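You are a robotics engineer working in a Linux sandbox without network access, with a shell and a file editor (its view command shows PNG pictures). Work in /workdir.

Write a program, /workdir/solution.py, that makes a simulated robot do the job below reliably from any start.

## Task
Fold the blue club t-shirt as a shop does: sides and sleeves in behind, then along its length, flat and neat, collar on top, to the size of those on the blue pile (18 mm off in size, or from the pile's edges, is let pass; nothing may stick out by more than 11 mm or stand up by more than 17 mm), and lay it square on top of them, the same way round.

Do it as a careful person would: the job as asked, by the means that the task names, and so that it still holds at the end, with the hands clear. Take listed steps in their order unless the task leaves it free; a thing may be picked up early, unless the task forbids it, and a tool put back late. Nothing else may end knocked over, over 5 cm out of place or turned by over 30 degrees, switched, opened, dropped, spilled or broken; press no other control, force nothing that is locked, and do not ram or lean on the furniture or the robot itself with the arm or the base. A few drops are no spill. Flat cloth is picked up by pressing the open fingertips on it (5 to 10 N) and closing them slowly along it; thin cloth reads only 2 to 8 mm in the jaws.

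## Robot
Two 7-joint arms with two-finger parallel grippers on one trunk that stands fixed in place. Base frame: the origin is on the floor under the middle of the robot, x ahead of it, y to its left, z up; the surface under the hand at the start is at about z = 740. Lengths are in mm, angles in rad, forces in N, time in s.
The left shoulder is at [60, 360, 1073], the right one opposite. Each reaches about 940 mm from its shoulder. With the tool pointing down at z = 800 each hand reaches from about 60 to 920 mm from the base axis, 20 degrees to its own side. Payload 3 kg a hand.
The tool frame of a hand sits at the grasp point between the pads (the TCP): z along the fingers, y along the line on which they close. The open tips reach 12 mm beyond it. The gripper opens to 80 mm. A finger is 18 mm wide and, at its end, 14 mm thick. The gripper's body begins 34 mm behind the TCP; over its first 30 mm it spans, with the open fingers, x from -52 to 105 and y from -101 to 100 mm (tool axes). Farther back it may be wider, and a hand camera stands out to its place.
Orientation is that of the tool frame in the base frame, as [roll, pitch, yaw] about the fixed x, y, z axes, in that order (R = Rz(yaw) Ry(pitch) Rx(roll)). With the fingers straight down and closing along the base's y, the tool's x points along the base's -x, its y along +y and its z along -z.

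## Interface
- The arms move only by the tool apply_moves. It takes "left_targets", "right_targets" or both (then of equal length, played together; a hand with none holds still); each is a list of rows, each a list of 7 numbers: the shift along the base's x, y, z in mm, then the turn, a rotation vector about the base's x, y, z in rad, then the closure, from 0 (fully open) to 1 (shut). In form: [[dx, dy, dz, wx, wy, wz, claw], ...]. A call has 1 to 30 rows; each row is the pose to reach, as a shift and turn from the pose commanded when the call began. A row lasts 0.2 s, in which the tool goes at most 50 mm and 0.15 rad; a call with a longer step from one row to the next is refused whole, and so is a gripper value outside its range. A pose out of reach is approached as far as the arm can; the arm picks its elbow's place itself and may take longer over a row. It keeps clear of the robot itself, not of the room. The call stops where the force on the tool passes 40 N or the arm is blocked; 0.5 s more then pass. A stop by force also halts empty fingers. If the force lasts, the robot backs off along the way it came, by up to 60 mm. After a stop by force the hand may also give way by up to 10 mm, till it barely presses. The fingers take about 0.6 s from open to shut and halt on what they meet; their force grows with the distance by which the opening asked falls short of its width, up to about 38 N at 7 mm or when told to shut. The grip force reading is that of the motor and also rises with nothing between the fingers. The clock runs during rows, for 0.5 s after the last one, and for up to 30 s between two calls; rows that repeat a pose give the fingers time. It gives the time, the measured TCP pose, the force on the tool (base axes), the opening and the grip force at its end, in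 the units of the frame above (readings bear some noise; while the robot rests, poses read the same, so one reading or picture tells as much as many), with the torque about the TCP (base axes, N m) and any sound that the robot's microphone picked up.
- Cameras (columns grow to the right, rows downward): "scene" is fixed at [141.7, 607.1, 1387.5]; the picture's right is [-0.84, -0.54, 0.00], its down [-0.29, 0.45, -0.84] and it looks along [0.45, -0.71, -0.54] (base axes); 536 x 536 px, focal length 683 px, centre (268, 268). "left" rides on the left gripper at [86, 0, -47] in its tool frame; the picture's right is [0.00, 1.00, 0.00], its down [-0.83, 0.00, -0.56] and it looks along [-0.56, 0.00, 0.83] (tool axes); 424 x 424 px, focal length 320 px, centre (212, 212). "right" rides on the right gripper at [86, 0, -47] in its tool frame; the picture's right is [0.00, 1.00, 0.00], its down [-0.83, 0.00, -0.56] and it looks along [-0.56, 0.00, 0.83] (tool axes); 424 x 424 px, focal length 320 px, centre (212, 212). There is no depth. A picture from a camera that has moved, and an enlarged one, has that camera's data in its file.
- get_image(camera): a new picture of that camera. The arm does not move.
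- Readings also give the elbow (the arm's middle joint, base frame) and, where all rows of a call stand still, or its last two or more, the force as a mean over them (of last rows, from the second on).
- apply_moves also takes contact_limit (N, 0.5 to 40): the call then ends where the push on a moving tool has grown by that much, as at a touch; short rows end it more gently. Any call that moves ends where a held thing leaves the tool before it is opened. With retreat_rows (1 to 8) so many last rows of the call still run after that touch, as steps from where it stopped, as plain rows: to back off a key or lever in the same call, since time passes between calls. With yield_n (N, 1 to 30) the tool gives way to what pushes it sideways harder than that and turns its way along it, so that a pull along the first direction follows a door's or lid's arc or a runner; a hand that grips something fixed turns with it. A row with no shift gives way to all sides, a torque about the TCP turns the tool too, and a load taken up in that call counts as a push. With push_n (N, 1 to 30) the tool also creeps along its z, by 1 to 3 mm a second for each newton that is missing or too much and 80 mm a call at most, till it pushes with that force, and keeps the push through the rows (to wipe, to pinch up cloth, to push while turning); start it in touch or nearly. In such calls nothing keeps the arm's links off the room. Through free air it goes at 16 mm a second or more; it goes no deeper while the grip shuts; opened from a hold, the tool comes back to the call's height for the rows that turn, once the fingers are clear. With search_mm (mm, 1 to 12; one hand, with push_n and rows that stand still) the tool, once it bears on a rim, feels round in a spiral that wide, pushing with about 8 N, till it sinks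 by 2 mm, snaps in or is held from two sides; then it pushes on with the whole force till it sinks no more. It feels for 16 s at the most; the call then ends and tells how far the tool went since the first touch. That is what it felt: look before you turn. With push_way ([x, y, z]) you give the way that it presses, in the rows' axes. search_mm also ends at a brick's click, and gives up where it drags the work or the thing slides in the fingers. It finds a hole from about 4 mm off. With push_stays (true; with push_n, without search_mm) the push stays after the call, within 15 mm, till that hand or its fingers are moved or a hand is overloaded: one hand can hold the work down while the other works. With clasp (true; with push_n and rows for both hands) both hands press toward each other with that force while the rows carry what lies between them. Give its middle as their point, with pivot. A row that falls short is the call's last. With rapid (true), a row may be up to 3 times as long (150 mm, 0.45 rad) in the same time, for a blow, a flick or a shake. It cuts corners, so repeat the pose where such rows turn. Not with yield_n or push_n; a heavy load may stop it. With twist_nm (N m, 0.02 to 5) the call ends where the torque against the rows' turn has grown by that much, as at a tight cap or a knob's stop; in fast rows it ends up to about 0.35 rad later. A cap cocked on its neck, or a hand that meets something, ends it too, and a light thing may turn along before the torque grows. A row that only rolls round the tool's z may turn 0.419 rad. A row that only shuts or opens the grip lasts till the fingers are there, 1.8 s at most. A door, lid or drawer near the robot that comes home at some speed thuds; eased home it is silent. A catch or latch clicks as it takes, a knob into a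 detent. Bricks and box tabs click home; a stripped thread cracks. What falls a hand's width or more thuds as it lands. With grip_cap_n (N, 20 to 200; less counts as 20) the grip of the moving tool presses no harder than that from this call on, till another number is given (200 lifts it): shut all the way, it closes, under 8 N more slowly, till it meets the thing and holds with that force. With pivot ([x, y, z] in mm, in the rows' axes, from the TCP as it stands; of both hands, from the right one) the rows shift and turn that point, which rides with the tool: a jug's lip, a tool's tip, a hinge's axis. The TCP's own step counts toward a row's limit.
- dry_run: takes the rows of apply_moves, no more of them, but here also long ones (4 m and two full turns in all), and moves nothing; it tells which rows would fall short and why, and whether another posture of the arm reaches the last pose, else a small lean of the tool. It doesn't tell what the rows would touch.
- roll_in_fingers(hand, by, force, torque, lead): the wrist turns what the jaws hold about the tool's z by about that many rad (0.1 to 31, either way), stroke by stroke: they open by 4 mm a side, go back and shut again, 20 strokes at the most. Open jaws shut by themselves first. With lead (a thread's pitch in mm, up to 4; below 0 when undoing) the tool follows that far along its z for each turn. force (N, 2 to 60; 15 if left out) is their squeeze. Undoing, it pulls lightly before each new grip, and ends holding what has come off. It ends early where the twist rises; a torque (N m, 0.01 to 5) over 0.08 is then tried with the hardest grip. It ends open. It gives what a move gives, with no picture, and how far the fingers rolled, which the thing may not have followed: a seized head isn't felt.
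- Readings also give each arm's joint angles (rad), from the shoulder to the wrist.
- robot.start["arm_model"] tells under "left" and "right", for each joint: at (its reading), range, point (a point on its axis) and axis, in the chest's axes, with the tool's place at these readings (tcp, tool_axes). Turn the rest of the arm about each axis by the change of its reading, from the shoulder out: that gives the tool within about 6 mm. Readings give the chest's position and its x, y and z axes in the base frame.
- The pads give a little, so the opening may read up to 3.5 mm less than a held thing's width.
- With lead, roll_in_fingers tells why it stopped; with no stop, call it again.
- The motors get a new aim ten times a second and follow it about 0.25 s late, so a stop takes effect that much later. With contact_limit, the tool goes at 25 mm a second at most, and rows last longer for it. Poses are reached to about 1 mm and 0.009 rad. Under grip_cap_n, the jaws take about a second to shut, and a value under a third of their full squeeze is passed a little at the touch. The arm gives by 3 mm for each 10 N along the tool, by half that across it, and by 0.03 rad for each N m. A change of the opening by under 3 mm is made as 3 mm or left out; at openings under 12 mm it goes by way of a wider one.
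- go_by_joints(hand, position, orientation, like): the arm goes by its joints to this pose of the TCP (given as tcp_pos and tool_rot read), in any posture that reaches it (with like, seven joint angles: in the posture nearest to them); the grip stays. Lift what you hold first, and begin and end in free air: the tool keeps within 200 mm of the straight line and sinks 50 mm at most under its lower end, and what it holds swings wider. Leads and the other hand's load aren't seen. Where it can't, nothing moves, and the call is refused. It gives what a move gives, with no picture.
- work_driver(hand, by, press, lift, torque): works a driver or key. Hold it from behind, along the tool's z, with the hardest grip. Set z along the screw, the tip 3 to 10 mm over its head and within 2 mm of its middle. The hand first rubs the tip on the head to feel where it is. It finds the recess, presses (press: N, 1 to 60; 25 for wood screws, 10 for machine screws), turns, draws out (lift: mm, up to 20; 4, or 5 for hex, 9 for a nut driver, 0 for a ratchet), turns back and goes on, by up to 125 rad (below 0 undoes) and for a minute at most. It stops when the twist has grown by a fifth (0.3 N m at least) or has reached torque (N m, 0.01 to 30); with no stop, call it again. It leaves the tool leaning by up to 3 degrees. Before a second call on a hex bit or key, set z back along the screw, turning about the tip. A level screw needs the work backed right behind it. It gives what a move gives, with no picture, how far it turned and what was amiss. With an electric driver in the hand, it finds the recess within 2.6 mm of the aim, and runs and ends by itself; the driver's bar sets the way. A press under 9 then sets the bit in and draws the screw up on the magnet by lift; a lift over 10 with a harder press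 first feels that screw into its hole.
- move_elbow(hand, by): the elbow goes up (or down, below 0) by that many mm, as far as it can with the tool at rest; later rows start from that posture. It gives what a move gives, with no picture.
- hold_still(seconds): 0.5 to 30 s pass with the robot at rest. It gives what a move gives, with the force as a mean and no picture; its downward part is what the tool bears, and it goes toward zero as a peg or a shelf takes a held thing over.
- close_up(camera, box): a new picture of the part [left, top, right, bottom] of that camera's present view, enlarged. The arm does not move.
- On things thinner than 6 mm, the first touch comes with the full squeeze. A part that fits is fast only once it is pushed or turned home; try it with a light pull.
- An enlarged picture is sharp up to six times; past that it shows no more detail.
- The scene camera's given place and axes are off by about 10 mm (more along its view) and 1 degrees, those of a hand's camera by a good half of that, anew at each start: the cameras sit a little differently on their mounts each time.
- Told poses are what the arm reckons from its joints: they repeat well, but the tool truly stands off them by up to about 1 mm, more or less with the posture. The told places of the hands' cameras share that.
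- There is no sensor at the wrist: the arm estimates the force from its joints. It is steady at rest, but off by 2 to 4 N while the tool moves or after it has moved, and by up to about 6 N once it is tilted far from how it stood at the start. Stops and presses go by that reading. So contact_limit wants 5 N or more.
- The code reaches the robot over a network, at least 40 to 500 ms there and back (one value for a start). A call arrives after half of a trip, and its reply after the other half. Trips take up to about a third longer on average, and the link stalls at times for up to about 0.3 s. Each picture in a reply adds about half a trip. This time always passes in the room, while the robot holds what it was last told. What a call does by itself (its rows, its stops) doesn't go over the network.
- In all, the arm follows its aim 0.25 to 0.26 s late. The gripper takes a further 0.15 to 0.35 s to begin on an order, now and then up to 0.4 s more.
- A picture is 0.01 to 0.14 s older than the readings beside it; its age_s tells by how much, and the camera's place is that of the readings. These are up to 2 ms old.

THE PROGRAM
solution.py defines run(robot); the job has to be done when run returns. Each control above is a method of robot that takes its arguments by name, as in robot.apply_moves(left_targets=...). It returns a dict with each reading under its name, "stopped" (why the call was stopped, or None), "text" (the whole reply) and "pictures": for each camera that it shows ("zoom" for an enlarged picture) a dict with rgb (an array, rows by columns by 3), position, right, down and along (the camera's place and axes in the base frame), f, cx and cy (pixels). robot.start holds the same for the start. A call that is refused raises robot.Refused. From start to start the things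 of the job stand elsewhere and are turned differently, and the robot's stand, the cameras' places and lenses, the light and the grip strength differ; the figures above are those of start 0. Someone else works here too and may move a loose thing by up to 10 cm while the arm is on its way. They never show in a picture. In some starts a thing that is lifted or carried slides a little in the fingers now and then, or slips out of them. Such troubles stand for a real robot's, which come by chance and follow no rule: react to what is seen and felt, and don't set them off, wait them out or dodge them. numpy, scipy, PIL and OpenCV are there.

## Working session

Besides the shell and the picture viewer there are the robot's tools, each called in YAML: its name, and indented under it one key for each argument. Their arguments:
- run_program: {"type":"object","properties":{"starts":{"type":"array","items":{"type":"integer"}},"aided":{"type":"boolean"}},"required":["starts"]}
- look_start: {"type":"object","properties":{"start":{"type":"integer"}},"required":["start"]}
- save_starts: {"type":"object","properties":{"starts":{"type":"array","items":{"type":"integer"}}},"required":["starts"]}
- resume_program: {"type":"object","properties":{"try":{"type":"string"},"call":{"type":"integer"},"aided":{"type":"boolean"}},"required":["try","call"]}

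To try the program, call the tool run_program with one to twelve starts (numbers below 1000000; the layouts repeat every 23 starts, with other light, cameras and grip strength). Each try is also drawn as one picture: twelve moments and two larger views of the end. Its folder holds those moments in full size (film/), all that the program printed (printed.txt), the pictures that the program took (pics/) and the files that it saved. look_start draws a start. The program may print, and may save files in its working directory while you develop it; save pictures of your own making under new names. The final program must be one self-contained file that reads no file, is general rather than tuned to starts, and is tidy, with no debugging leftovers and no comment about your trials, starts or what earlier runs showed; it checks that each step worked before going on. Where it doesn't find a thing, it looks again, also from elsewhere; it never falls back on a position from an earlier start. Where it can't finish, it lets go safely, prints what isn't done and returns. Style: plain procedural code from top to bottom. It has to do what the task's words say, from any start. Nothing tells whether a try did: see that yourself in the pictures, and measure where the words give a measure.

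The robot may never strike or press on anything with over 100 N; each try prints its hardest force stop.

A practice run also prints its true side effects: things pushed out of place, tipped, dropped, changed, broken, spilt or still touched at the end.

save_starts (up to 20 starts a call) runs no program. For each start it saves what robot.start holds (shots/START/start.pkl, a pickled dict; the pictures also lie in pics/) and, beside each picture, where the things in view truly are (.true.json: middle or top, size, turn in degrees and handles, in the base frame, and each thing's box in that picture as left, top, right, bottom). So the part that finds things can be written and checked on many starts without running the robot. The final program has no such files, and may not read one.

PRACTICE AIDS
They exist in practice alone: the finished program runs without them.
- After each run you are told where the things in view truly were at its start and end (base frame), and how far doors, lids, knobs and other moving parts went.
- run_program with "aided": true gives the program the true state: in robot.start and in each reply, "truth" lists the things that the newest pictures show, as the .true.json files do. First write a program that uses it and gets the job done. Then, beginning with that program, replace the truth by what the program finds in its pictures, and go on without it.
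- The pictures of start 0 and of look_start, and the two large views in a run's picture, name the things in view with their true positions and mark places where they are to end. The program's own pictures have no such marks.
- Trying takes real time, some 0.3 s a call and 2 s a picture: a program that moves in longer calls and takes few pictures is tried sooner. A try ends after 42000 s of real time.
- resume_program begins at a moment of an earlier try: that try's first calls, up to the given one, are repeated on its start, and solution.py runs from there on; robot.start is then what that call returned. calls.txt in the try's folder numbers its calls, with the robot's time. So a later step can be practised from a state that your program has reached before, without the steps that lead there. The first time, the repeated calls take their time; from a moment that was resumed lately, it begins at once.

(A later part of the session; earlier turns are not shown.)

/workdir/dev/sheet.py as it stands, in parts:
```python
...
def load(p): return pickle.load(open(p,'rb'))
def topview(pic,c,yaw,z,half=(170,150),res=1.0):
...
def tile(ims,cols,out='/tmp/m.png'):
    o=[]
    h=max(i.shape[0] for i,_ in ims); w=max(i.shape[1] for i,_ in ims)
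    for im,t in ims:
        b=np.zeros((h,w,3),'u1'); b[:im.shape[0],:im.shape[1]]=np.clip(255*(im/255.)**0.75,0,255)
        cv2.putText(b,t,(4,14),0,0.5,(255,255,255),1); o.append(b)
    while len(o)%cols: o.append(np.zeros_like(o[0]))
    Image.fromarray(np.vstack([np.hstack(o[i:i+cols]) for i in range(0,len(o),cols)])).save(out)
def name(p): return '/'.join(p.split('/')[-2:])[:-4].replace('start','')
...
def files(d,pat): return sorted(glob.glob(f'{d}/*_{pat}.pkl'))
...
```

```bash
cd /workdir/dev; cat hooks.py; cat mk.py; cat p1.py; cat sheet.py; cat hmap.py; cat fake.py
```

```text
import pickle, time
V = {}
TRUTH = {}
DEV = {'n': 0, 't0': time.time()}


def log(*a):
    with open('log.txt', 'a') as f, np.printoptions(precision=1, suppress=True, linewidth=200):
        print(*[round(x, 1) if isinstance(x, float) else x for x in a], file=f)


def keep(pic, name):
    DEV['n'] += 1
    d = {k: v for k, v in pic.items() if k != 'blue'}
    d['err'] = MOUNT_ERROR.get(pic.get('hand'), np.zeros(6)).copy()
    pickle.dump(d, open(f"{DEV['n']:02d}_{name}.pkl", 'wb'))


def side_view(robot, name):
    keep(robot.get_image(camera='scene')['pictures']['scene'], name + 'S')


def show(tag):
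    for t in READING.get('truth') or []:
        TRUTH[t['name'], round(t['centre'][2] / 10) if 'folded' in t['name'] else 0] = t
    t = TRUTH.get(('blue club t-shirt', 0), {})
    hands = ' '.join(f"{h[0].upper()}{np.round(POSE[h][:4]).astype(int).tolist()} w{READING[h + '_gripper_width']}/{READING[h + '_gripper_force']} Fz{READING[h + '_force'][2]}" for h in SIDE if POSE[h][2] < 1000)
    log(f"[{tag}] t={READING['time']} real={time.time() - DEV['t0']:.0f}", hands, 'top', t.get('top_z'), 'c', [int(x) for x in t.get('centre', [])], 'neck', [int(x) for x in t.get('neck', [])], [[int(x) for x in c] for c in t.get('own_corners', [])])


def report(tag, points, middle, yaw, wide, long):
    show(tag)
    st = np.linspace(-long / 2 + 8, long / 2 - 35, 9)
    log('  ', tag, middle, yaw, wide, long, 'L', profile(points, middle, yaw + 90, -st).round(), 'R', profile(points, middle, yaw - 90, st).round())


def aim(robot, hand, eye, target):
    eye = np.array(eye, float); d = np.array(target, float) - eye
    tilt = np.degrees(np.arctan2(np.hypot(*d[:2]), -d[2]))
    yaw = heading(d)
    yaw = (yaw + 65 * SIDE[hand] + 180) % 360 - 180 - 65 * SIDE[hand]
    goal = pose(hand, yaw=yaw, lean=(tilt - CAMERA_TILT) * axes(yaw)[0], opening=80)
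    goal[:3] = eye - rotation(goal).apply(CAMERA_AT)
    mid = goal.copy(); mid[2] = max(goal[2], 950)
    move(robot, {hand: [mid, goal]})


def dev_start(robot):
    key = robot.start['left_tcp_pos'][:2] + robot.start['right_tcp_pos'][:2]
    V.update(BASE)
    if VARIANTS:
        k = min(VARIANTS, key=lambda s: np.abs(np.array(KEYS[s]) - key).sum())
        V.update(VARIANTS[k])
    log(V)
    show('start')


def stereo(robot, hand, c, yaw, lift, name):
    for du, dv in ((0, 0), (0, 55), (45, 20), (0, -40), (-45, -15)):
        keep(look_down(robot, hand, spot(c, yaw, du - 45, dv), lift + 300, yaw - 180 * SIDE[hand]), name)


def piles():
    return [([int(x) for x in t['centre']], t['yaw'] + 90) for k, t in sorted(TRUTH.items(), reverse=True) if 'folded' in t['name']]
import sys, pickle, py_compile
cfg = open(sys.argv[1]).read()
ns = {}
exec(cfg.split('#CODE')[0], ns)
keys = {}
for s in ns['VARIANTS']:
    st = pickle.load(open(f'/workdir/shots/{s}/start.pkl', 'rb'))
    keys[s] = list(st['left_tcp_pos'][:2]) + list(st['right_tcp_pos'][:2])
open('/workdir/solution.py', 'w').write(open('/workdir/dev/main.py').read() + open('/workdir/dev/hooks.py').read() + f'\nKEYS = {keys}\n' + cfg)
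py_compile.compile('/workdir/solution.py', doraise=True)
print(list(keys))
BASE = dict(s=84, stretch=2, lam=17)
VARIANTS = {}
#CODE
def do_job(robot):
    pts = survey(robot, 'left', (540, 30), TABLE + 2, 600, SHIRT_AREA, 'shirt')
    calibrate(robot, 'right', middle_of(pts))
    home = find_pile(robot, (620, -450), 0)
    st = station_for(home)
    share = 1.0
    while share > 0.1:
        g = home[0] + share * (st - home[0])
        d = (pts - g) @ np.column_stack(axes(home[1]))
        if not ((np.abs(d[:, 0]) < 135) & (np.abs(d[:, 1]) < 150)).any():
            break
        share -= 0.02
    log('station', st, 'goal', g)
    shove(robot, home, g)
    pile = find_pile(robot, g, home[1])
    shove(robot, pile, home[0])
    find_pile(robot, home[0], home[1])
    log('AIR')
    u, v = axes(home[1])
    for side, a, b in ((-1, home[0], st), (1, st, home[0])):
        at = lambda xy, z: pose('right', xy + side * 130 * v, z, home[1] + 90 * side, -(42 if side > 0 else 0) * v, 80)
        ok = travel(robot, {'right': [at(a, 900)]})
        ok2 = move(robot, {'right': [at(a, 825 if side < 0 else 820), at(b, 825 if side < 0 else 820), at(b, 900)]})
        log('air', side, ok, ok2, READING['right_joint angles'])
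    far = spot(st, home[1], 140, 0)
    both = back_to_back(far, 1070, home[1])
    travel(robot, {h: [both[h] + np.r_[SIDE[h] * 60 * v, np.zeros(5)]] for h in SIDE})
    log('both', move_both(robot, [both, back_to_back(spot(st, home[1], -105, 0), 830, home[1])], 40))
import sys, glob, pickle, numpy as np, cv2
from PIL import Image
from scipy.spatial.transform import Rotation as Rot
def load(p): return pickle.load(open(p,'rb'))
def topview(pic,c,yaw,z,half=(170,150),res=1.0):
    e=pic.get('err',np.zeros(6)); told=np.column_stack([pic['right'],pic['down'],pic['along']])
    place,frame=pic['position']+told@e[3:],told@Rot.from_rotvec(e[:3]).as_matrix()
    a=np.radians(yaw); u=np.array([np.cos(a),np.sin(a)]); v=np.array([-u[1],u[0]])
    U,W=np.meshgrid(np.arange(half[0],-half[0],-res),np.arange(half[1],-half[1],-res),indexing='ij')
    xy=np.array(c)+U[...,None]*u+W[...,None]*v
    p=(np.dstack([xy,np.full(U.shape,z)])-place)@frame
    px=(p[...,:2]/np.maximum(p[...,2:],1)*pic['f']+[pic['cx']-.5,pic['cy']-.5]).astype('f4')
    return cv2.remap(pic['rgb'],px[...,0],px[...,1],cv2.INTER_CUBIC)
def tile(ims,cols,out='/tmp/m.png'):
    o=[]
    h=max(i.shape[0] for i,_ in ims); w=max(i.shape[1] for i,_ in ims)
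    for im,t in ims:
        b=np.zeros((h,w,3),'u1'); b[:im.shape[0],:im.shape[1]]=np.clip(255*(im/255.)**0.75,0,255)
        cv2.putText(b,t,(4,14),0,0.5,(255,255,255),1); o.append(b)
    while len(o)%cols: o.append(np.zeros_like(o[0]))
    Image.fromarray(np.vstack([np.hstack(o[i:i+cols]) for i in range(0,len(o),cols)])).save(out)
def name(p): return '/'.join(p.split('/')[-2:])[:-4].replace('start','')
def raw(paths,cols=4,px=400,crop=None):
    ims=[]
    for p in paths:
        im=load(p)['rgb'] if p.endswith('pkl') else np.array(Image.open(p).convert('RGB'))
        if crop: im=im[crop[1]:crop[3],crop[0]:crop[2]]
        ims.append((cv2.resize(im,(px,int(px*im.shape[0]/im.shape[1])),interpolation=cv2.INTER_AREA if px<im.shape[1] else cv2.INTER_CUBIC),name(p)))
    tile(ims,cols)
def runs(n): return sorted(glob.glob(f'/workdir/runs/{n:03d}_start*'),key=lambda d:int(d.split('start')[-1]))
def files(d,pat): return sorted(glob.glob(f'{d}/*_{pat}.pkl'))
def before(d,pat,k=1):
    al=files(d,'*'); f=files(d,pat)
    return al[al.index(f[0])-k] if f else None
import sys; sys.path.insert(0,'/workdir/dev')
from sheet import *
def hmap(paths,c,yaw,floor,half=(150,135),res=1.0):
    pics=[load(p) for p in paths]
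    for p in pics:
        g=np.log(p['rgb'].astype('f4').mean(2)+5); b=cv2.GaussianBlur(g,(0,0),0.7)-cv2.GaussianBlur(g,(0,0),4)
        p['raw']=p['rgb']; p['rgb']=b
    zs=np.arange(-2,62,1.0); cost=[]
    for z in zs:
        vs=[topview(p,c,yaw,floor+z,half,res) for p in pics]
        vs=[v/np.sqrt(cv2.GaussianBlur(v*v,(0,0),3)+2e-5) for v in vs]
        cost.append(cv2.GaussianBlur(np.var(vs,axis=0).astype('f4'),(0,0),3.5))
    H=cv2.medianBlur(zs[np.argmin(cost,0)].astype('f4'),5)
    p=dict(pics[0],rgb=pics[0]['raw']); im=topview(p,c,yaw,floor+15,half,res)
    m=cv2.morphologyEx((im[...,2].astype(int)>im[...,0]).astype('u1'),cv2.MORPH_CLOSE,np.ones((3,3)))
    cs=cv2.findContours(m,0,1)[0]; m[:]=0; cv2.drawContours(m,[max(cs,key=cv2.contourArea)],-1,1,-1)
    m=cv2.erode(m,np.ones((7,7)))>0
    col=cv2.applyColorMap(np.uint8(np.clip(H/45*255,0,255)),cv2.COLORMAP_TURBO)[...,::-1].copy(); col[~m]=0
    return im,col,np.percentile(H[m],[10,50,75,90,97,99.5])
def grab(d,tag):
    import re
    l=[x for x in open(d+'/log.txt') if x.startswith('   '+tag)][-1]
    n=[float(x) for x in re.findall(r'-?\d+\.?\d*',l)]
    return n[:2],n[2]
if __name__=='__main__':
    A=[];B=[]
    for d in runs(int(sys.argv[1])):
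        f=files(d,sys.argv[2])[-5:]
        if not f: continue
        c,yaw=grab(d,sys.argv[3])
        im,col,q=hmap(f,c,yaw,float(sys.argv[4]))
        print(d[-8:],q); A.append((im,d.split('start')[-1])); B.append((col,''))
    n=min(6,len(A)); o=[]
    for i in range(0,len(A),n):
        pad=[(A[0][0]*0,'')]*(n-len(A[i:i+n])); o+=A[i:i+n]+pad+B[i:i+n]+pad
    tile(o,n)
# offline smoke test: ideal robot, synthetic top views
import sys, os, importlib.util, pickle, numpy as np, cv2
from scipy.spatial.transform import Rotation as Rot
os.makedirs('/tmp/fake', exist_ok=True); os.chdir('/tmp/fake'); os.system('rm -f /tmp/fake/*')
spec = importlib.util.spec_from_file_location('sol', '/workdir/solution.py'); sol = importlib.util.module_from_spec(spec); spec.loader.exec_module(sol)
s = int(sys.argv[1])
class Robot:
    class Refused(Exception): pass
    def __init__(r):
        r.start = pickle.load(open(f'/workdir/shots/{s}/start.pkl', 'rb')); r.st = dict(r.start); r.stage = 0; r.held = {}; r.t = 0
        r.hem, r.yaw = np.array([300., 20.]), 4.0
        r.pile = (np.array([620., -450.]), 12.0)
        half = [(0, 182), (290, 182), (300, 222), (385, 274), (468, 107), (480, 75), (497, 60), (484, 0)]
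        r.shape = half + [(a, -b) for a, b in half[::-1]]
    def reply(r):
        r.st.update(stopped=None, text='', time=round(r.t, 1)); return dict(r.st)
    def hold_still(r, seconds): r.t += seconds; return r.reply()
    def apply_moves(r, left_targets=None, right_targets=None, **kw):
        done = False
        for h, rows in (('left', left_targets), ('right', right_targets)):
            if not rows: continue
            rows = np.array(rows); assert len(rows) <= 30
            full = np.vstack([np.zeros(7), rows])
            assert np.linalg.norm(np.diff(full[:, :3], axis=0), axis=1).max() <= 50, 'step'
            R = Rot.from_rotvec(full[:, 3:6]); assert (R[1:] * R[:-1].inv()).magnitude().max() <= 0.15, 'turn'
            r.st[h + '_tcp_pos'] = (np.array(r.st[h + '_tcp_pos']) + rows[-1, :3]).tolist()
            r.st[h + '_tool_rot'] = (R[-1] * Rot.from_euler('xyz', r.st[h + '_tool_rot'])).as_euler('xyz').tolist()
            p = np.array(r.st[h + '_tcp_pos'][:2])
            if rows[-1, 6] > 0.99:
                r.held.setdefault(h, p); r.st[h + '_gripper_width'] = 4.0 if r.stage < 2 else 7.0 if r.stage < 3 else 13.0; r.st[h + '_gripper_force'] = 25.0
            else:
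                r.st[h + '_gripper_width'] = round(80 * (1 - rows[-1, 6]), 1); r.st[h + '_gripper_force'] = 0.0
                if h in r.held: done = True
            n = len(rows)
        r.t += 0.2 * n + 0.7
        if done:
            L, Rr = (np.array(r.st[h + '_tcp_pos'][:2]) for h in ('left', 'right'))
            if r.stage == 0:
                r.yaw = sol.heading(L - Rr); r.hem = sol.spot(Rr, r.yaw, -14, -102); r.shape = [(a, min(b, 104)) for a, b in r.shape]
            if r.stage == 1: r.shape = [(a, max(b, -104)) for a, b in r.shape]
            if r.stage == 2 and len(r.held) == 1: r.stage = 3; r.shape = [(max(a, 250), b) for a, b in r.shape]
            if r.stage == 2:
                cut = ((r.held['left'] + r.held['right']) / 2 - r.hem) @ sol.axes(r.yaw)[0]
                r.shape = [(max(a, cut), b) for a, b in r.shape]; r.hem = sol.spot((L + Rr) / 2, r.yaw, -cut - 18, 0)
            if r.stage == 3: r.yaw = r.pile[1]; r.hem = sol.spot(r.pile[0], r.yaw, -372, 0)
            r.stage += 1; r.held = {}
        return r.reply()
    def get_image(r, camera):
        h = camera if camera != 'scene' else 'left'
        R = Rot.from_euler('xyz', r.st[h + '_tool_rot']); a = np.radians(34)
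        pic = dict(position=np.array(r.st[h + '_tcp_pos']) + R.apply([86, 0, -47]), right=R.apply([0, 1, 0]), down=R.apply([-np.cos(a), 0, -np.sin(a)]), along=R.apply([-np.sin(a), 0, np.cos(a)]), f=320, cx=212, cy=212)
        im = np.full((424, 424, 3), (190, 150, 100), np.uint8)
        box = [(-117, -102), (-117, 102), (117, 102), (117, -102)]
        for pts in ([[*sol.spot(r.hem, r.yaw, *p), 742 if r.stage < 4 else 793] for p in r.shape], [[*sol.spot(*r.pile, *p), 772] for p in box]):
            q = (np.array(pts) - pic['position']) @ np.column_stack([pic['right'], pic['down'], pic['along']])
            if q[:, 2].min() > 20: cv2.fillPoly(im, [np.int32((q[:, :2] / q[:, 2:] * 320 + 211.5) * 16)], (80, 125, 150), cv2.LINE_AA, 4)
        pic['rgb'] = cv2.GaussianBlur(im, (0, 0), 1)
        return dict(r.reply(), pictures={camera: pic})
    def close_up(r, camera, box): return dict(r.reply(), pictures={'zoom': r.get_image(camera)['pictures'][camera]})
sol.run(Robot())
os.system('cut -c1-230 log.txt')
```

```bash
cd /workdir/runs; for d in 015_start19 015_start3 015_start5; do echo == $d; cut -c1-260 $d/log.txt; done; ls 015_start3 015_start3/film; cat ../dev/c4.py
```

```text
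== 015_start19
{'s': 84, 'stretch': 2, 'lam': 17}
[start] t=0.0 real=0  top 747.0 c [532, 142, 742] neck [756, 141, 742] [[273, 326, 742], [271, -39, 743], [657, -133, 743], [661, 416, 743]]
calibrate right [ 0.6 -0.   0.   0.6 -0.2  1.4]
[pile] t=29.3 real=68  top 747.0 c [532, 142, 742] neck [756, 141, 742] [[273, 326, 742], [271, -39, 743], [657, -133, 743], [661, 416, 743]]
pile [ 590.8 -384.5] 3.7 204.9 234.2 [([593, -384, 771], 4.0), ([604, -377, 750], 1.0)]
station [ 550. -160.] goal [ 575.3 -299.2]
   !! stopped in row 7 (right hand): the force on the tool changed by as much as was asked; the commanded pose now lies on the row's line, as far along as the tool got [] [[606.0, -505.0, 763.0, -86.0, 0.0, 0.0]]
[down] t=44.5 real=97 R[606, -505, 770, -86] w80.0/0.2 Fz1.7 top 747.0 c [532, 142, 742] neck [756, 141, 742] [[273, 326, 742], [271, -39, 743], [657, -133, 743], [661, 416, 743]]
   !! stopped in row 5 (right hand): the force on the tool passed its limit at 40 N (the readings are from after the stop); the commanded pose is now the measured one [] [[590.0, -410.0, 763.0, -86.0, 0.0, 0.0]]
[shoved] t=47.4 real=110 R[605, -479, 769, -86] w80.0/0.0 Fz0.2 top 747.0 c [532, 142, 742] neck [756, 141, 742] [[273, 326, 742], [271, -39, 743], [657, -133, 743], [661, 416, 743]]
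[pile] t=58.9 real=141  top 747.0 c [532, 142, 742] neck [756, 141, 742] [[273, 326, 742], [271, -39, 743], [657, -133, 743], [661, 416, 743]]
pile [ 579.  -321.9] 7.6 204.2 235.6 [([580, -320, 771], 7.0), ([596, -323, 750], 4.0)]
[down] t=69.0 real=166 R[556, -183, 757, 97] w80.0/0.1 Fz-0.3 top 747.0 c [532, 142, 742] neck [756, 141, 742] [[273, 326, 742], [271, -39, 743], [657, -133, 743], [661, 416, 743]]
[shoved] t=72.6 real=180 R[572, -267, 760, 98] w80.0/0.1 Fz5.1 top 747.0 c [532, 142, 742] neck [756, 141, 742] [[273, 326, 742], [271, -39, 743], [657, -133, 743], [661, 416, 743]]
[pile] t=78.9 real=199  top 747.0 c [532, 142, 742] neck [756, 141, 742] [[273, 326, 742], [271, -39, 743], [657, -133, 743], [661, 416, 743]]
pile [ 587.1 -379.6] 6.2 203.8 236.3 [([589, -378, 771], 5.0), ([605, -376, 750], 3.0)]
AIR
air -1 True True [0.806, 0.182, -0.654, 2.384, 0.19, 0.623, 1.508]
air 1 True True [0.745, 0.374, -0.37, 2.108, -0.651, 1.049, -0.813]
both True
== 015_start3
{'s': 84, 'stretch': 2, 'lam': 17}
[start] t=0.0 real=0 R[473, -405, 1000, 0] w80.0/0.0 Fz0.0 top 748.0 c [531, -52, 742] neck [753, -19, 742] [[247, 91, 742], [301, -270, 743], [697, -305, 743], [616, 238, 743]]
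calibrate right [-0.5  0.7  0.1  0.6  1.1 -0.7]
[pile] t=25.9 real=54  top 748.0 c [531, -52, 742] neck [753, -19, 742] [[247, 91, 742], [301, -270, 743], [697, -305, 743], [616, 238, 743]]
pile [ 552.  -568.2] 14.4 205.0 233.5 [([555, -565, 771], 15.0), ([565, -552, 750], 12.0)]
station [ 550. -160.] goal [ 551.5 -478.4]
   !! stopped in row 7 (right hand): the force on the tool changed by as much as was asked; the commanded pose now lies on the row's line, as far along as the tool got [] [[567.0, -690.0, 763.0, -76.0, 0.0, 0.0]]
[down] t=39.6 real=78 R[568, -690, 770, -76] w80.0/0.1 Fz-0.4 top 748.0 c [531, -52, 742] neck [753, -19, 742] [[247, 91, 742], [301, -270, 743], [697, -305, 743], [616, 238, 743]]
[shoved] t=43.1 real=95 R[565, -590, 764, -75] w80.0/0.0 Fz-0.2 top 748.0 c [531, -52, 742] neck [753, -19, 742] [[247, 91, 742], [301, -270, 743], [697, -305, 743], [616, 238, 743]]
[pile] t=53.9 real=118  top 748.0 c [531, -52, 742] neck [753, -19, 742] [[247, 91, 742], [301, -270, 743], [697, -305, 743], [616, 238, 743]]
pile [ 534.5 -482.1] 21.0 202.6 232.5 [([537, -478, 771], 20.0), ([548, -476, 750], 18.0)]
[down] t=62.3 real=138 R[494, -346, 757, 111] w80.0/0.1 Fz0.9 top 748.0 c [531, -52, 742] neck [753, -19, 742] [[247, 91, 742], [301, -270, 743], [697, -305, 743], [616, 238, 743]]
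   !! stopped in row 5 (right hand): the force on the tool passed its limit at 40 N (the readings are from after the stop); the commanded pose is now the measured one [] [[520.0, -456.0, 758.0, 111.0, 15.0, -39.0]]
[shoved] t=65.5 real=148 R[509, -399, 760, 111] w80.0/0.0 Fz-2.1 top 748.0 c [531, -52, 742] neck [753, -19, 742] [[247, 91, 742], [301, -270, 743], [697, -305, 743], [616, 238, 743]]
   !! stopped in row 3 (right hand): the force on the tool passed its limit at 40 N (the readings are from after the stop); the commanded pose is now the measured one [] [[511.0, -433.0, 888.0, 111.0, 15.0, -39.0]]
[pile] t=70.4 real=163  top 748.0 c [531, -52, 742] neck [753, -19, 742] [[247, 91, 742], [301, -270, 743], [697, -305, 743], [616, 238, 743]]
pile [ 540.6 -539.2] 18.8 206.4 233.5 [([544, -537, 771], 20.0), ([554, -520, 750], 17.0)]
AIR
air -1 True True [1.262, 0.468, -1.117, 2.265, 0.625, 0.759, 1.028]
air 1 True True [1.381, 0.405, -1.396, 2.574, -0.796, 0.447, -1.068]
both True
== 015_start5
{'s': 84, 'stretch': 2, 'lam': 17}
[start] t=0.0 real=0  top 747.0 c [584, 133, 742] neck [794, 213, 742] [[277, 211, 742], [407, -130, 743], [801, -78, 743], [605, 435, 743]]
calibrate right [0.1 1.2 0.  0.  0.5 0.2]
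[pile] t=24.5 real=53  top 747.0 c [584, 133, 742] neck [794, 213, 742] [[277, 211, 742], [407, -130, 743], [801, -78, 743], [605, 435, 743]]
pile [ 654.5 -334.1] -3.1 203.9 232.3 [([655, -333, 771], -3.0), ([664, -333, 750], -6.0)]
station [ 581. -160.] goal [ 620.7 -254. ]
[down] t=37.7 real=80 R[678, -457, 762, -93] w79.9/0.1 Fz1.5 top 747.0 c [584, 133, 742] neck [794, 213, 742] [[277, 211, 742], [407, -130, 743], [801, -78, 743], [605, 435, 743]]
[shoved] t=40.9 real=95 R[644, -366, 763, -93] w79.9/0.2 Fz1.1 top 747.0 c [584, 133, 742] neck [794, 213, 742] [[277, 211, 742], [407, -130, 743], [801, -78, 743], [605, 435, 743]]
[pile] t=51.6 real=121  top 747.0 c [584, 133, 742] neck [794, 213, 742] [[277, 211, 742], [407, -130, 743], [801, -78, 743], [605, 435, 743]]
pile [ 638. -252.] -0.6 201.7 232.6 [([640, -250, 771], -1.0), ([652, -253, 750], 0.0)]
[down] t=60.1 real=140 R[627, -111, 758, 89] w79.9/0.0 Fz3.2 top 747.0 c [584, 133, 742] neck [794, 213, 742] [[277, 211, 742], [407, -130, 743], [801, -78, 743], [605, 435, 743]]
[shoved] t=63.7 real=159 R[644, -217, 761, 89] w79.9/0.1 Fz10.2 top 747.0 c [584, 133, 742] neck [794, 213, 742] [[277, 211, 742], [407, -130, 743], [801, -78, 743], [605, 435, 743]]
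[pile] t=69.8 real=177  top 747.0 c [584, 133, 742] neck [794, 213, 742] [[277, 211, 742], [407, -130, 743], [801, -78, 743], [605, 435, 743]]
pile [ 645.5 -331.9] -6.4 202.8 233.1 [([647, -329, 771], -7.0), ([656, -336, 750], -6.0)]
AIR
air -1 True True [0.81, 0.232, -0.663, 2.327, 0.241, 0.646, 1.59]
air 1 True True [0.674, 0.646, -0.295, 1.658, -0.496, 1.255, -0.86]
   !! None ['left hand out of reach, approached as far as the arm can: row 2 (row 2: the arm is stretched; short by 14.0 mm and 0.0 rad)'] [[479.0, -111.0, 830.0, -93.0, -1.0, -17.0], [474.0, -197.0, 830.0, 87.0, 1.0, 17.0]]
both False
015_start3:
01_shirt.pkl
02_shirt.pkl
03_pile.pkl
04_pile.pkl
05_pile.pkl
06_pile.pkl
calls.txt
film
film.png
log.txt
pics
printed.txt
solution.py

015_start3/film:
00_0s.png
01_6s.png
02_20s.png
03_26s.png
04_40s.png
05_45s.png
06_58s.png
07_64s.png
08_78s.png
09_83s.png
10_98s.png
11_103s.png
BASE = dict(W=188, s=84, lam=17, lopen=44, stretch=2, bow=0.95, cr=6, press=0, d=10, gopen=50, gforce=9, glean=0, pitch=0, slide=10, rel=0, patz=12, again=0)
VARIANTS = {
    0: dict(again=1),
    1: dict(d=15, gopen=44, slide=25, rel=1, press=1),
    3: dict(d=20, gopen=44, pitch=30, press=1, again=1),
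    4: dict(d=5, slide=30, rel=2),
    5: dict(pitch=35, slide=30, glean=6, press=1),
    7: dict(gopen=70, rel=1, patz=8, press=1),
    9: dict(d=0, gopen=60, pitch=35, glean=5, rel=1, again=1),
    12: dict(d=15, gopen=44, pitch=35, slide=50, patz=8),
    14: dict(d=20, gopen=50, slide=50, rel=2, press=1),
    18: dict(s=0, W=182, rel=1, slide=25),
    19: dict(d=10, gopen=40, pitch=20, slide=20, glean=8, rel=1, patz=8),
    22: dict(d=3, gopen=40, pitch=20, slide=20, glean=8, rel=0, press=1, patz=16),
}
```

View /workdir/start0/pics/000_scene.png

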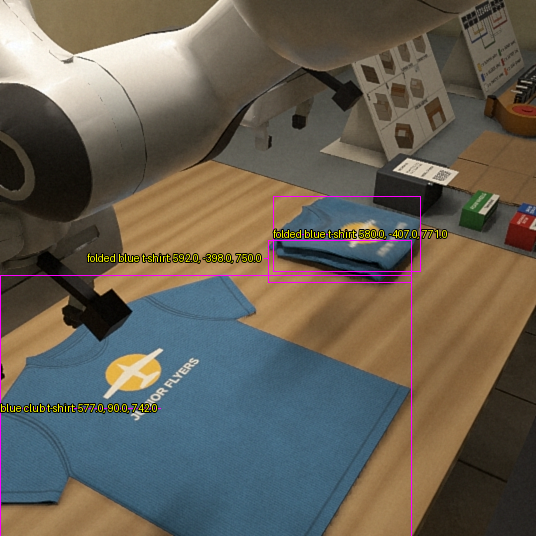

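```bash
cd /workdir/dev; cat > /tmp/a.py <<'E'
import sys; sys.path.insert(0,'/workdir/dev')
from sheet import *
ims=[]
for s,c,yaw in ((3,(552,-568),14.4),(19,(590,-384),3.7)):
    for f in files(f'/workdir/runs/015_start{s}','pile')[-3:]:
        ims.append((topview(load(f),c,yaw,750,(250,250),1.0),name(f)))
tile(ims,3)
E
python /tmp/a.py; cat ../runs/015_start3/printed.txt; tail -25 ../runs/015_start3/calls.txt | cut -c1-200
```

```text
15 33.1 s apply_moves
16 35.2 s apply_moves
17 36.4 s apply_moves
18 39.6 s apply_moves
19 40.8 s apply_moves
20 43.1 s apply_moves
21 45.0 s apply_moves
22 51.7 s apply_moves
23 53.9 s apply_moves
24 54.1 s get_image
25 58.0 s apply_moves
26 59.1 s apply_moves
27 62.3 s apply_moves
28 63.8 s apply_moves
29 65.5 s apply_moves
30 66.7 s apply_moves
31 70.4 s apply_moves
32 70.7 s get_image
33 77.6 s apply_moves
34 79.8 s apply_moves
35 83.2 s apply_moves
36 89.5 s apply_moves
37 93.6 s apply_moves
38 98.3 s apply_moves
39 102.4 s apply_moves
```

View /tmp/m.png

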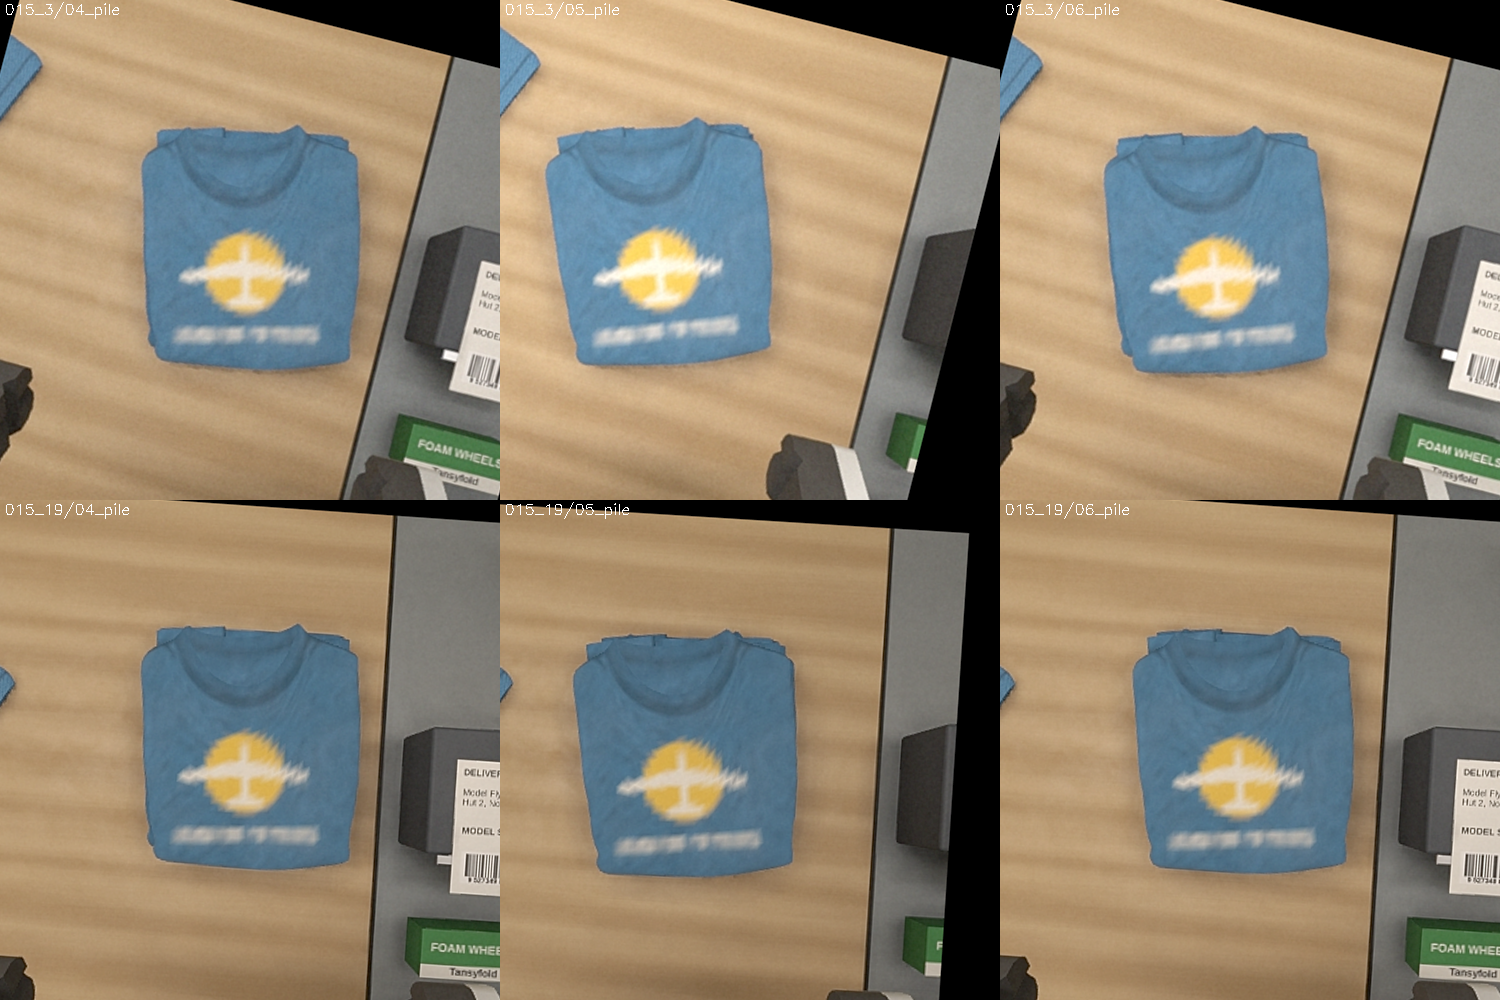

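```bash
cd /workdir; cat > /tmp/b.py <<'E'
import json,glob,numpy as np
for s in range(23):
    T={}
    for f in glob.glob(f'/workdir/shots/{s}/**/*.true.json',recursive=True)+glob.glob(f'/workdir/pics/*start{s}_*.true.json'):
        d=json.load(open(f))
        for t in (d if isinstance(d,list) else d.get('things',d.get('truth'))):
            T[t['name'],round(t['centre'][2]/10) if 'folded' in t['name'] else 0]=t
    p=[t for k,t in sorted(T.items(),reverse=True) if 'folded' in k[0]]
    sh=T.get(('blue club t-shirt',0))
    if not p: print(s,'no pile',list(T)); continue
    c=np.array(p[0]['centre'][:2]); ps=p[0]['yaw']+90
    u=np.array([np.cos(np.radians(ps)),np.sin(np.radians(ps))]); v=np.array([-u[1],u[0]])
    st=c+v*(-120-c[1])/v[1]
    hang=st+140*u
    rel=(np.array(p[1]['centre'][:2])-c)@np.c_[u,v] if len(p)>1 else None
    print(s,c,ps,'rel',None if rel is None else rel.round(),None if rel is None else p[1]['yaw']-p[0]['yaw'],'station',st.round(),'hangL',round(np.linalg.norm(hang+43*v-[60,360])),'hangR',round(np.linalg.norm(hang-43*v-[60,-360])),'shirt',sh and sh['centre'][:2])
E
python /tmp/b.py
```

```text
0 [ 580. -407.] 6.0 rel [13.  8.] -3.0 station [ 550. -120.] hangL 754 hangR 668 shirt [577.0, 90.0]
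1 [ 717. -397.] 25.0 rel [11.  5.] -3.0 station [ 588. -120.] hangL 742 hangR 721 shirt [507.0, -2.0]
2 [ 714. -428.] 0.0 rel [9. 3.] -3.0 station [ 714. -120.] hangL 906 hangR 818 shirt [510.0, 39.0]
3 [ 555. -565.] 15.0 rel [13. 10.] -3.0 station [ 436. -120.] hangL 642 hangR 572 shirt [531.0, -52.0]
4 [ 525. -415.] 5.0 rel [13.  6.] -3.0 station [ 499. -120.] hangL 715 hangR 619 shirt [557.0, 49.0]
5 [ 655. -333.] -3.0 rel [9. 0.] -3.0 station [ 666. -120.] hangL 870 hangR 768 shirt [584.0, 133.0]
6 [ 545. -524.] 8.0 rel [13.  9.] -2.0 station [ 488. -120.] hangL 699 hangR 613 shirt [513.0, -98.0]
7 [ 603. -425.] -8.0 rel [10. -3.] -2.0 station [ 646. -120.] hangL 862 hangR 740 shirt [547.0, 45.0]
8 [ 595. -447.] 9.0 rel [13. 10.] -2.0 station [ 543. -120.] hangL 742 hangR 665 shirt [531.0, 40.0]
9 [ 677. -556.] 17.0 rel [13. 10.] -3.0 station [ 544. -120.] hangL 724 hangR 674 shirt [538.0, -84.0]
10 [ 550. -425.] -9.0 rel [10. -4.] -3.0 station [ 598. -120.] hangL 823 hangR 692 shirt [556.0, -2.0]
11 [ 565. -496.] -1.0 rel [9. 3.] -2.0 station [ 572. -120.] hangL 787 hangR 679 shirt [555.0, -63.0]
12 [ 697. -452.] 24.0 rel [10.  5.] -3.0 station [ 549. -120.] hangL 712 hangR 685 shirt [535.0, 58.0]
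13 [ 645. -511.] 9.0 rel [14. 10.] -3.0 station [ 583. -120.] hangL 775 hangR 703 shirt [576.0, -71.0]
14 [ 679. -449.] -11.0 rel [11. -2.] -2.0 station [ 743. -120.] hangL 950 hangR 830 shirt [552.0, -4.0]
15 [ 676. -491.] -7.0 rel None None station [ 722. -120.] hangL 925 hangR 815 shirt [544.0, -20.0]
16 [ 697. -410.] 3.0 rel [10.  6.] -2.0 station [ 682. -120.] hangL 873 hangR 791 shirt [525.0, 3.0]
17 [ 665. -410.] -10.0 rel [11. -3.] -2.0 station [ 716. -120.] hangL 925 hangR 805 shirt [544.0, 9.0]
18 [ 564. -547.] -12.0 rel [ 9. -1.] -2.0 station [ 655. -120.] hangL 876 hangR 742 shirt [539.0, -72.0]
19 [ 593. -384.] 4.0 rel [11.  6.] -3.0 station [ 575. -120.] hangL 779 hangR 689 shirt [532.0, 142.0]
20 [ 655. -451.] 10.0 rel [13. 10.] -3.0 station [ 597. -120.] hangL 785 hangR 717 shirt [538.0, 29.0]
21 [ 703. -525.] 5.0 rel [13.  7.] -3.0 station [ 668. -120.] hangL 856 hangR 779 shirt [572.0, -89.0]
22 [ 617. -561.] 7.0 rel [13.  8.] -3.0 station [ 563. -120.] hangL 763 hangR 682 shirt [579.0, -81.0]
```

```bash
cd /workdir/runs; for d in 013_start0 013_start22 012_start0; do echo == $d; cut -c1-200 $d/log.txt | grep -v '^ ' | cut -c1-130; done; nproc; sed -n '/^def fold_length/,/^def /p' ../dev/main_c4.py; grep -n "def " ../dev/main_c4.py | tail -14
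```

```text
== 013_start0
{'W': 198, 's': 100, 'lam': 10, 'lopen': 44, 'stretch': 2, 'roll': 0, 'bow': 0.95, 'cr': -3, 'press': 0, 'd': 65, 'jaw': 90, 'gope
[start] t=0.0 real=0  top 747.0 c [577, 90, 742] neck [801, 97, 742] [[311, 263, 742], [324, -102, 743], [713, -180, 743], [694, 3
calibrate right [-1.2 -0.6  1.8  0.7 -0.3  0.4]
pile [ 580.  -410.1] 4.6 201.8 231.6 [([580.0, -407.0, 771.0], 6.0), ([592.0, -398.0, 750.0], 3.0)]
calibrate left [-0.7  1.  -2.1 -0.2 -0.5  0.3]
spread [318.2  77.7] 3.3 361.1 494.4
[flat] t=40.3 real=89  top 747.0 c [577, 90, 742] neck [801, 97, 742] [[311, 263, 742], [324, -102, 743], [713, -180, 743], [694, 
goal [310. 120.]
[pinched] t=54.5 real=352 L[760, 200, 755, -177] w4.0/12.1 Fz6.9 R[327, 178, 755, 3] w4.2/11.0 Fz6.0 top 759.0 c [577, 97, 743] ne
[fixed] t=55.3 real=380 L[760, 200, 755, -177] w4.0/11.5 Fz6.9 R[327, 178, 755, 3] w4.2/11.1 Fz7.8 top 759.0 c [577, 97, 743] neck
[fixed] t=56.6 real=434 L[760, 200, 755, -177] w3.2/38.1 Fz7.7 R[327, 179, 755, 3] w2.8/38.0 Fz7.6 top 760.0 c [577, 97, 743] neck
[top] t=59.4 real=537 L[769, 29, 941, -177] w3.2/37.9 Fz0.2 R[333, 5, 942, 3] w2.8/37.5 Fz-1.3 top 937.0 c [580, -2, 825] neck [80
[laid] t=62.7 real=668 L[745, 271, 762, -173] w3.2/38.1 Fz0.6 R[310, 220, 761, 6] w2.8/38.0 Fz1.7 top 765.0 c [569, 132, 745] neck
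[released] t=69.9 real=917 L[744, 272, 874, -173] w22.4/0.0 Fz-0.6 R[310, 219, 874, 7] w21.8/0.1 Fz-0.2 top 761.0 c [568, 131, 744
half [308.1 133. ] 7.1 176.1 -83.5 [103. 101. 100.  98.  99.  99.  99.  98.  98. 101. 105. 103.]
[pinched] t=82.5 real=1041 L[765, 92, 755, -173] w3.6/35.6 Fz6.0 R[334, 39, 755, 7] w3.6/32.7 Fz5.0 top 762.0 c [570, 128, 745] ne
[top] t=85.1 real=1126 L[743, 266, 940, -173] w3.6/35.5 Fz-0.7 R[310, 211, 942, 7] w3.6/32.5 Fz0.3 top 941.0 c [554, 237, 822] nec
[laid] t=87.9 real=1222 L[767, 90, 762, -173] w3.6/34.9 Fz1.0 R[332, 37, 761, 7] w3.6/32.8 Fz1.0 top 762.0 c [565, 156, 746] neck 
[released] t=90.6 real=1303 L[766, 91, 874, -173] w21.6/0.1 Fz0.4 R[332, 36, 874, 7] w21.6/0.1 Fz0.6 top 762.0 c [565, 156, 746] n
[strip] t=94.0 real=1311  top 762.0 c [565, 156, 746] neck [784, 177, 742] [[308, 171, 742], [310, 89, 742], [675, 235, 747], [702
CHECKPOINT strip 94.0
[pinched] t=105.6 real=1481 L[540, 205, 758, -82] w6.4/31.6 Fz9.0 R[553, 108, 758, 98] w6.0/34.6 Fz8.2 top 767.0 c [563, 155, 746]
[hang] t=109.9 real=1660  top 1021.0 c [708, 155, 901] neck [731, 150, 780] [[703, 214, 788], [714, 92, 773], [715, 175, 845], [68
[laid] t=114.2 real=1939 L[433, 168, 772, -82] w6.4/31.7 Fz0.9 R[448, 68, 772, 98] w6.0/34.5 Fz0.5 top 780.0 c [524, 129, 753] nec
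[released] t=121.4 real=2233 L[433, 169, 885, -82] w30.4/0.0 Fz-0.5 R[448, 67, 884, 98] w30.0/0.1 Fz-0.2 top 784.0 c [523, 129, 75
[bundle] t=126.5 real=2248  top 784.0 c [523, 129, 754] neck [651, 127, 742] [[614, 199, 752], [646, 83, 752], [575, 158, 753], [5
CHECKPOINT bundle 133.1
[pinched] t=142.4 real=2466 R[479, 125, 759, 97] w8.6/33.0 Fz10.7 top 789.0 c [511, 128, 754] neck [629, 123, 754] [[597, 193, 746
[carried] t=152.0 real=2946  top 1022.0 c [719, -398, 947] neck [700, -406, 847] [[743, -385, 857], [720, -416, 841], [734, -382, 
[lowering] t=154.8 real=3058 R[589, -409, 899, 95] w8.6/31.8 Fz0.3 top 914.0 c [613, -408, 848] neck [671, -410, 783] [[680, -386,
[laid] t=156.4 real=3132 R[547, -414, 810, 95] w8.6/31.8 Fz2.1 top 832.0 c [584, -411, 800] neck [674, -414, 783] [[675, -381, 788
[released] t=163.6 real=3463 R[546, -413, 922, 95] w66.2/0.2 Fz-0.3 top 830.0 c [592, -410, 800] neck [690, -408, 783] [[686, -366
[placed] t=167.8 real=3473  top 830.0 c [592, -410, 800] neck [690, -408, 783] [[686, -366, 788], [699, -430, 794], [632, -384, 82
pile now [([580.0, -407.0, 771.0], 6.0), ([592.0, -398.0, 750.0], 3.0)]
== 013_start22
{'W': 198, 's': 100, 'lam': 10, 'lopen': 55, 'stretch': 2, 'roll': 0, 'bow': 0.8, 'cr': -3, 'press': 1, 'd': 100, 'jaw': 90, 'gope
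[start] t=0.0 real=0  top 747.0 c [579, -81, 742] neck [802, -100, 742] [[336, 124, 742], [304, -239, 743], [681, -365, 743], [730
calibrate right [-0.2 -0.3  1.3  0.7 -0.1 -2.4]
pile [ 616.3 -563.1] 5.5 204.7 234.2 [([617.0, -561.0, 771.0], 7.0), ([629.0, -551.0, 750.0], 4.0)]
calibrate left [ 0.1  0.6 -1.4 -0.8  0.5  2.1]
spread [320.1 -60.6] -4.0 362.2 495.7
[flat] t=43.9 real=96  top 747.0 c [579, -81, 742] neck [802, -100, 742] [[336, 124, 742], [304, -239, 743], [681, -365, 743], [73
goal [310. 110.]
[pinched] t=59.9 real=372 L[775, 5, 756, -184] w3.2/39.6 Fz7.3 R[342, 38, 755, -4] w2.9/19.1 Fz6.9 top 756.0 c [580, -74, 743] nec
[top] t=62.7 real=485 L[773, -39, 941, -184] w3.2/39.5 Fz-1.2 R[336, -9, 941, -4] w2.9/19.0 Fz-0.5 top 937.0 c [578, -68, 824] nec
[laid] t=66.6 real=635 L[745, 260, 761, -173] w3.2/39.9 Fz-0.5 R[310, 210, 761, 7] w2.9/19.5 Fz-0.3 top 764.0 c [568, 120, 745] ne
[released] t=69.7 real=731 L[745, 260, 874, -173] w22.0/0.0 Fz-0.1 R[310, 210, 873, 7] w22.0/0.1 Fz-2.2 top 761.0 c [567, 120, 745
half [308.8 115.1] 8.4 169.5 -84.2 [ 97.  98.  99. 100. 100. 100.  99.  99.  98.  98. 100.  95.]
[pinched] t=84.4 real=923 L[768, 84, 755, -172] w3.6/39.9 Fz7.8 R[337, 21, 755, 8] w3.6/40.2 Fz5.7 top 761.0 c [568, 117, 745] nec
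[top] t=87.0 real=1023 L[742, 258, 940, -172] w3.2/39.9 Fz-1.2 R[309, 193, 941, 8] w3.6/39.9 Fz-0.1 top 942.0 c [551, 225, 822] ne
[laid] t=90.0 real=1116 L[769, 83, 762, -172] w3.6/40.1 Fz0.9 R[334, 18, 762, 8] w3.6/40.6 Fz-0.4 top 763.0 c [563, 144, 747] neck
[released] t=92.9 real=1194 L[769, 83, 874, -172] w22.3/0.0 Fz-2.1 R[335, 17, 874, 8] w21.6/0.1 Fz-0.1 top 762.0 c [563, 144, 747]
[strip] t=96.9 real=1204  top 762.0 c [563, 144, 747] neck [784, 160, 742] [[313, 147, 742], [306, 60, 742], [660, 229, 746], [701
CHECKPOINT strip 96.9
[pinched] t=112.8 real=1558 L[538, 192, 758, -81] w7.6/9.3 Fz9.7 R[554, 94, 758, 99] w8.3/8.9 Fz9.0 top 772.0 c [560, 146, 747] ne
[fixed] t=114.1 real=1631 L[537, 192, 758, -81] w5.8/38.5 Fz9.7 R[554, 94, 758, 99] w6.1/36.5 Fz8.9 top 772.0 c [560, 146, 747] ne
[hang] t=119.3 real=1952  top 1030.0 c [707, 144, 909] neck [735, 129, 789] [[698, 193, 800], [720, 79, 773], [726, 169, 861], [70
[laid] t=123.8 real=2170 L[431, 151, 773, -81] w5.8/38.7 Fz1.5 R[447, 50, 771, 99] w5.8/35.7 Fz0.4 top 784.0 c [524, 117, 754] nec
[released] t=127.5 real=2294 L[431, 151, 884, -81] w29.9/0.0 Fz-1.2 R[446, 50, 884, 99] w29.9/0.0 Fz-1.0 top 777.0 c [523, 117, 75
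[pressing] t=130.7 real=2366 L[436, 188, 762, -81] w20.5/0.7 Fz4.3 R[463, 17, 763, 99] w19.8/0.7 Fz3.1 top 772.0 c [522, 118, 752]
[pressed] t=132.1 real=2410 L[436, 188, 863, -81] w20.2/0.2 Fz-1.1 R[463, 16, 862, 99] w19.8/0.2 Fz-3.3 top 773.0 c [523, 117, 753
[bundle] t=138.2 real=2424  top 773.0 c [523, 117, 753] neck [650, 120, 742] [[607, 185, 751], [648, 69, 747], [564, 151, 757], [5
CHECKPOINT bundle 145.2
[pinched] t=156.5 real=2805 R[509, 114, 759, 103] w10.1/28.6 Fz14.3 top 785.0 c [519, 118, 755] neck [617, 114, 763] [[588, 168, 7
[carried] t=167.4 real=3391 R[753, -549, 973, 95] w9.0/40.0 Fz-2.2 top 994.0 c [754, -547, 929] neck [794, -554, 859] [[780, -525,
[lowering] t=170.1 real=3533 R[655, -560, 867, 95] w9.0/40.3 Fz0.2 top 888.0 c [668, -557, 829] neck [744, -570, 799] [[724, -532,
[laid] t=171.8 real=3674 R[621, -562, 812, 96] w9.0/40.2 Fz7.3 top 841.0 c [647, -559, 803] neck [733, -574, 800] [[715, -531, 794
[released] t=176.3 real=3933 R[620, -563, 922, 95] w78.1/0.1 Fz-0.5 top 844.0 c [656, -558, 804] neck [754, -570, 787] [[722, -523
[placed] t=180.6 real=3944  top 844.0 c [656, -558, 804] neck [754, -570, 787] [[722, -523, 789], [755, -603, 776], [673, -533, 80
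pile now [([617.0, -561.0, 771.0], 7.0), ([629.0, -551.0, 750.0], 4.0)]
== 012_start0
(540, 130) 0 103.6 [534.5 181.9 849.3 -82.9   0.   -0.2   0.5] [546.3  79.  850.1  97.    0.2   0.3   0.5] [0.5, 0.2, 0.7]
(540, 130) 10 80.4 [539.9 169.4 848.  -82.6   1.5 -13.1   0.5] [549.8  89.6 848.5  97.1  -1.6  13.2   0.5] [1.5, 0.9, -1.0]
(540, 130) 18 67.0 [538.9 163.3 850.2 -82.6   2.4 -19.6   0.5] [547.4  96.8 849.7  97.1  -2.3  19.9   0.5] [-2.4, 23.5, -0.6]
(660, 150) 0 104.0 [ 653.8  202.  1019.   -82.9   -0.1   -0.2    0.5] [ 667.8   98.9 1020.    97.     0.1   -0.2    0.5] [-0.4, 0.
(660, 150) 10 82.0 [ 661.8  190.7 1019.2  -82.4    1.7  -12.3    0.5] [ 673.3  109.5 1019.    97.2   -1.4   12.2    0.5] [-0.3, 37
(660, 150) 18 67.8 [ 659.2  183.4 1020.3  -82.7    2.4  -19.3    0.5] [ 668.7  116.3 1020.5   96.9   -2.    19.4    0.5] [-1.6, 22
(380, 110) 0 104.1 [373.7 161.  849.3 -83.1  -0.3  -0.2   0.5] [386.7  57.7 849.2  97.    0.1   0.1   0.5] [0.1, 0.0, -0.3]
(380, 110) 10 82.8 [377.4 149.7 848.1 -82.7   1.5 -11.6   0.5] [387.9  67.6 847.2  97.   -1.8  12.3   0.5] [0.0, 0.5, -0.5]
(380, 110) 18 66.0 [379.2 141.9 849.5 -83.    2.4 -19.9   0.5] [386.9  76.4 850.   96.9  -2.2  20.7   0.5] [-0.3, 30.2, -2.4]
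2
def fold_length(robot, crease, yaw, length, touch):
    """Lift the strip by its crease and lay it down again toward the robot, the lower half behind."""
    v = axes(yaw)[1]
    half = V['s'] / 2
    places = {hand: spot(crease, yaw, 0, side * half) for hand, side in SIDE.items()}
    pinch(robot, places, {hand: yaw - 90 * side for hand, side in SIDE.items()}, V['lopen'], 9,
          leans={hand: -side * V['lam'] * v for hand, side in SIDE.items()})
    drop = length / 2 - 18
    half += V['stretch'] / 2
    ways = [(crease, TOUCH + 35), (crease, TOUCH + drop + 40), (touch, TOUCH + drop + 40)]
    carry(robot, {hand: [(xy + side * half * v, z) for xy, z in ways] for hand, side in SIDE.items()}, 30)
    show('hang')  #DEV
    ways = laying_arc(touch, yaw, TOUCH, drop, 30) + [(spot(touch, yaw, -drop - 40, 0), TOUCH + 16)]
    carry(robot, {hand: [(xy + side * half * v, z) for xy, z in ways] for hand, side in SIDE.items()})
    show('laid')  #DEV
    release(robot, places, 30)
    if V['press']:  #DEV
        c = {hand: spot(ways[-1][0], yaw, 10, side * (V['W'] / 2 - 16)) for hand, side in SIDE.items()}  #DEV
        move(robot, {hand: [pose(hand, xy, TOUCH + 70, lean=(0, 0), opening=20), pose(hand, xy, TOUCH + 10, lean=(0, 0), opening=20)] for hand, xy in c.items()}, step=25)  #DEV
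        show('pressing')  #DEV
        move(robot, {hand: [pose(hand, z=TOUCH + 110)] for hand in c}, step=30)  #DEV
        show('pressed')  #DEV
    move(robot, {hand: [pose(hand, POSE[hand][:2] + side * 60 * v)] for hand, side in SIDE.items()})
    return spot(ways[-1][0], yaw, 105, 0)


def take_by_spine(robot, spine, yaw, long, floor):
321:def pinch(robot, places, yaws, opening, force, floor=TOUCH, leans=None):
345:def carry(robot, ways, step=25):
350:def release(robot, hands, opening=22):
356:def fold_side(robot, line, goal, side):
378:def laying_arc(touch, yaw, floor, drop, slide):
387:def fold_length(robot, crease, yaw, length, touch):
413:def take_by_spine(robot, spine, yaw, long, floor):
423:def lay_on_pile(robot, drop, long, pile):
443:def pat(robot, places, yaw, z):
457:def do_job(robot):
495:def from_strip(robot, middle, yaw, long, pile):
518:def look_placed(robot, pile, name):  #DEV
525:def after(robot, pile):
531:def run(robot):
```

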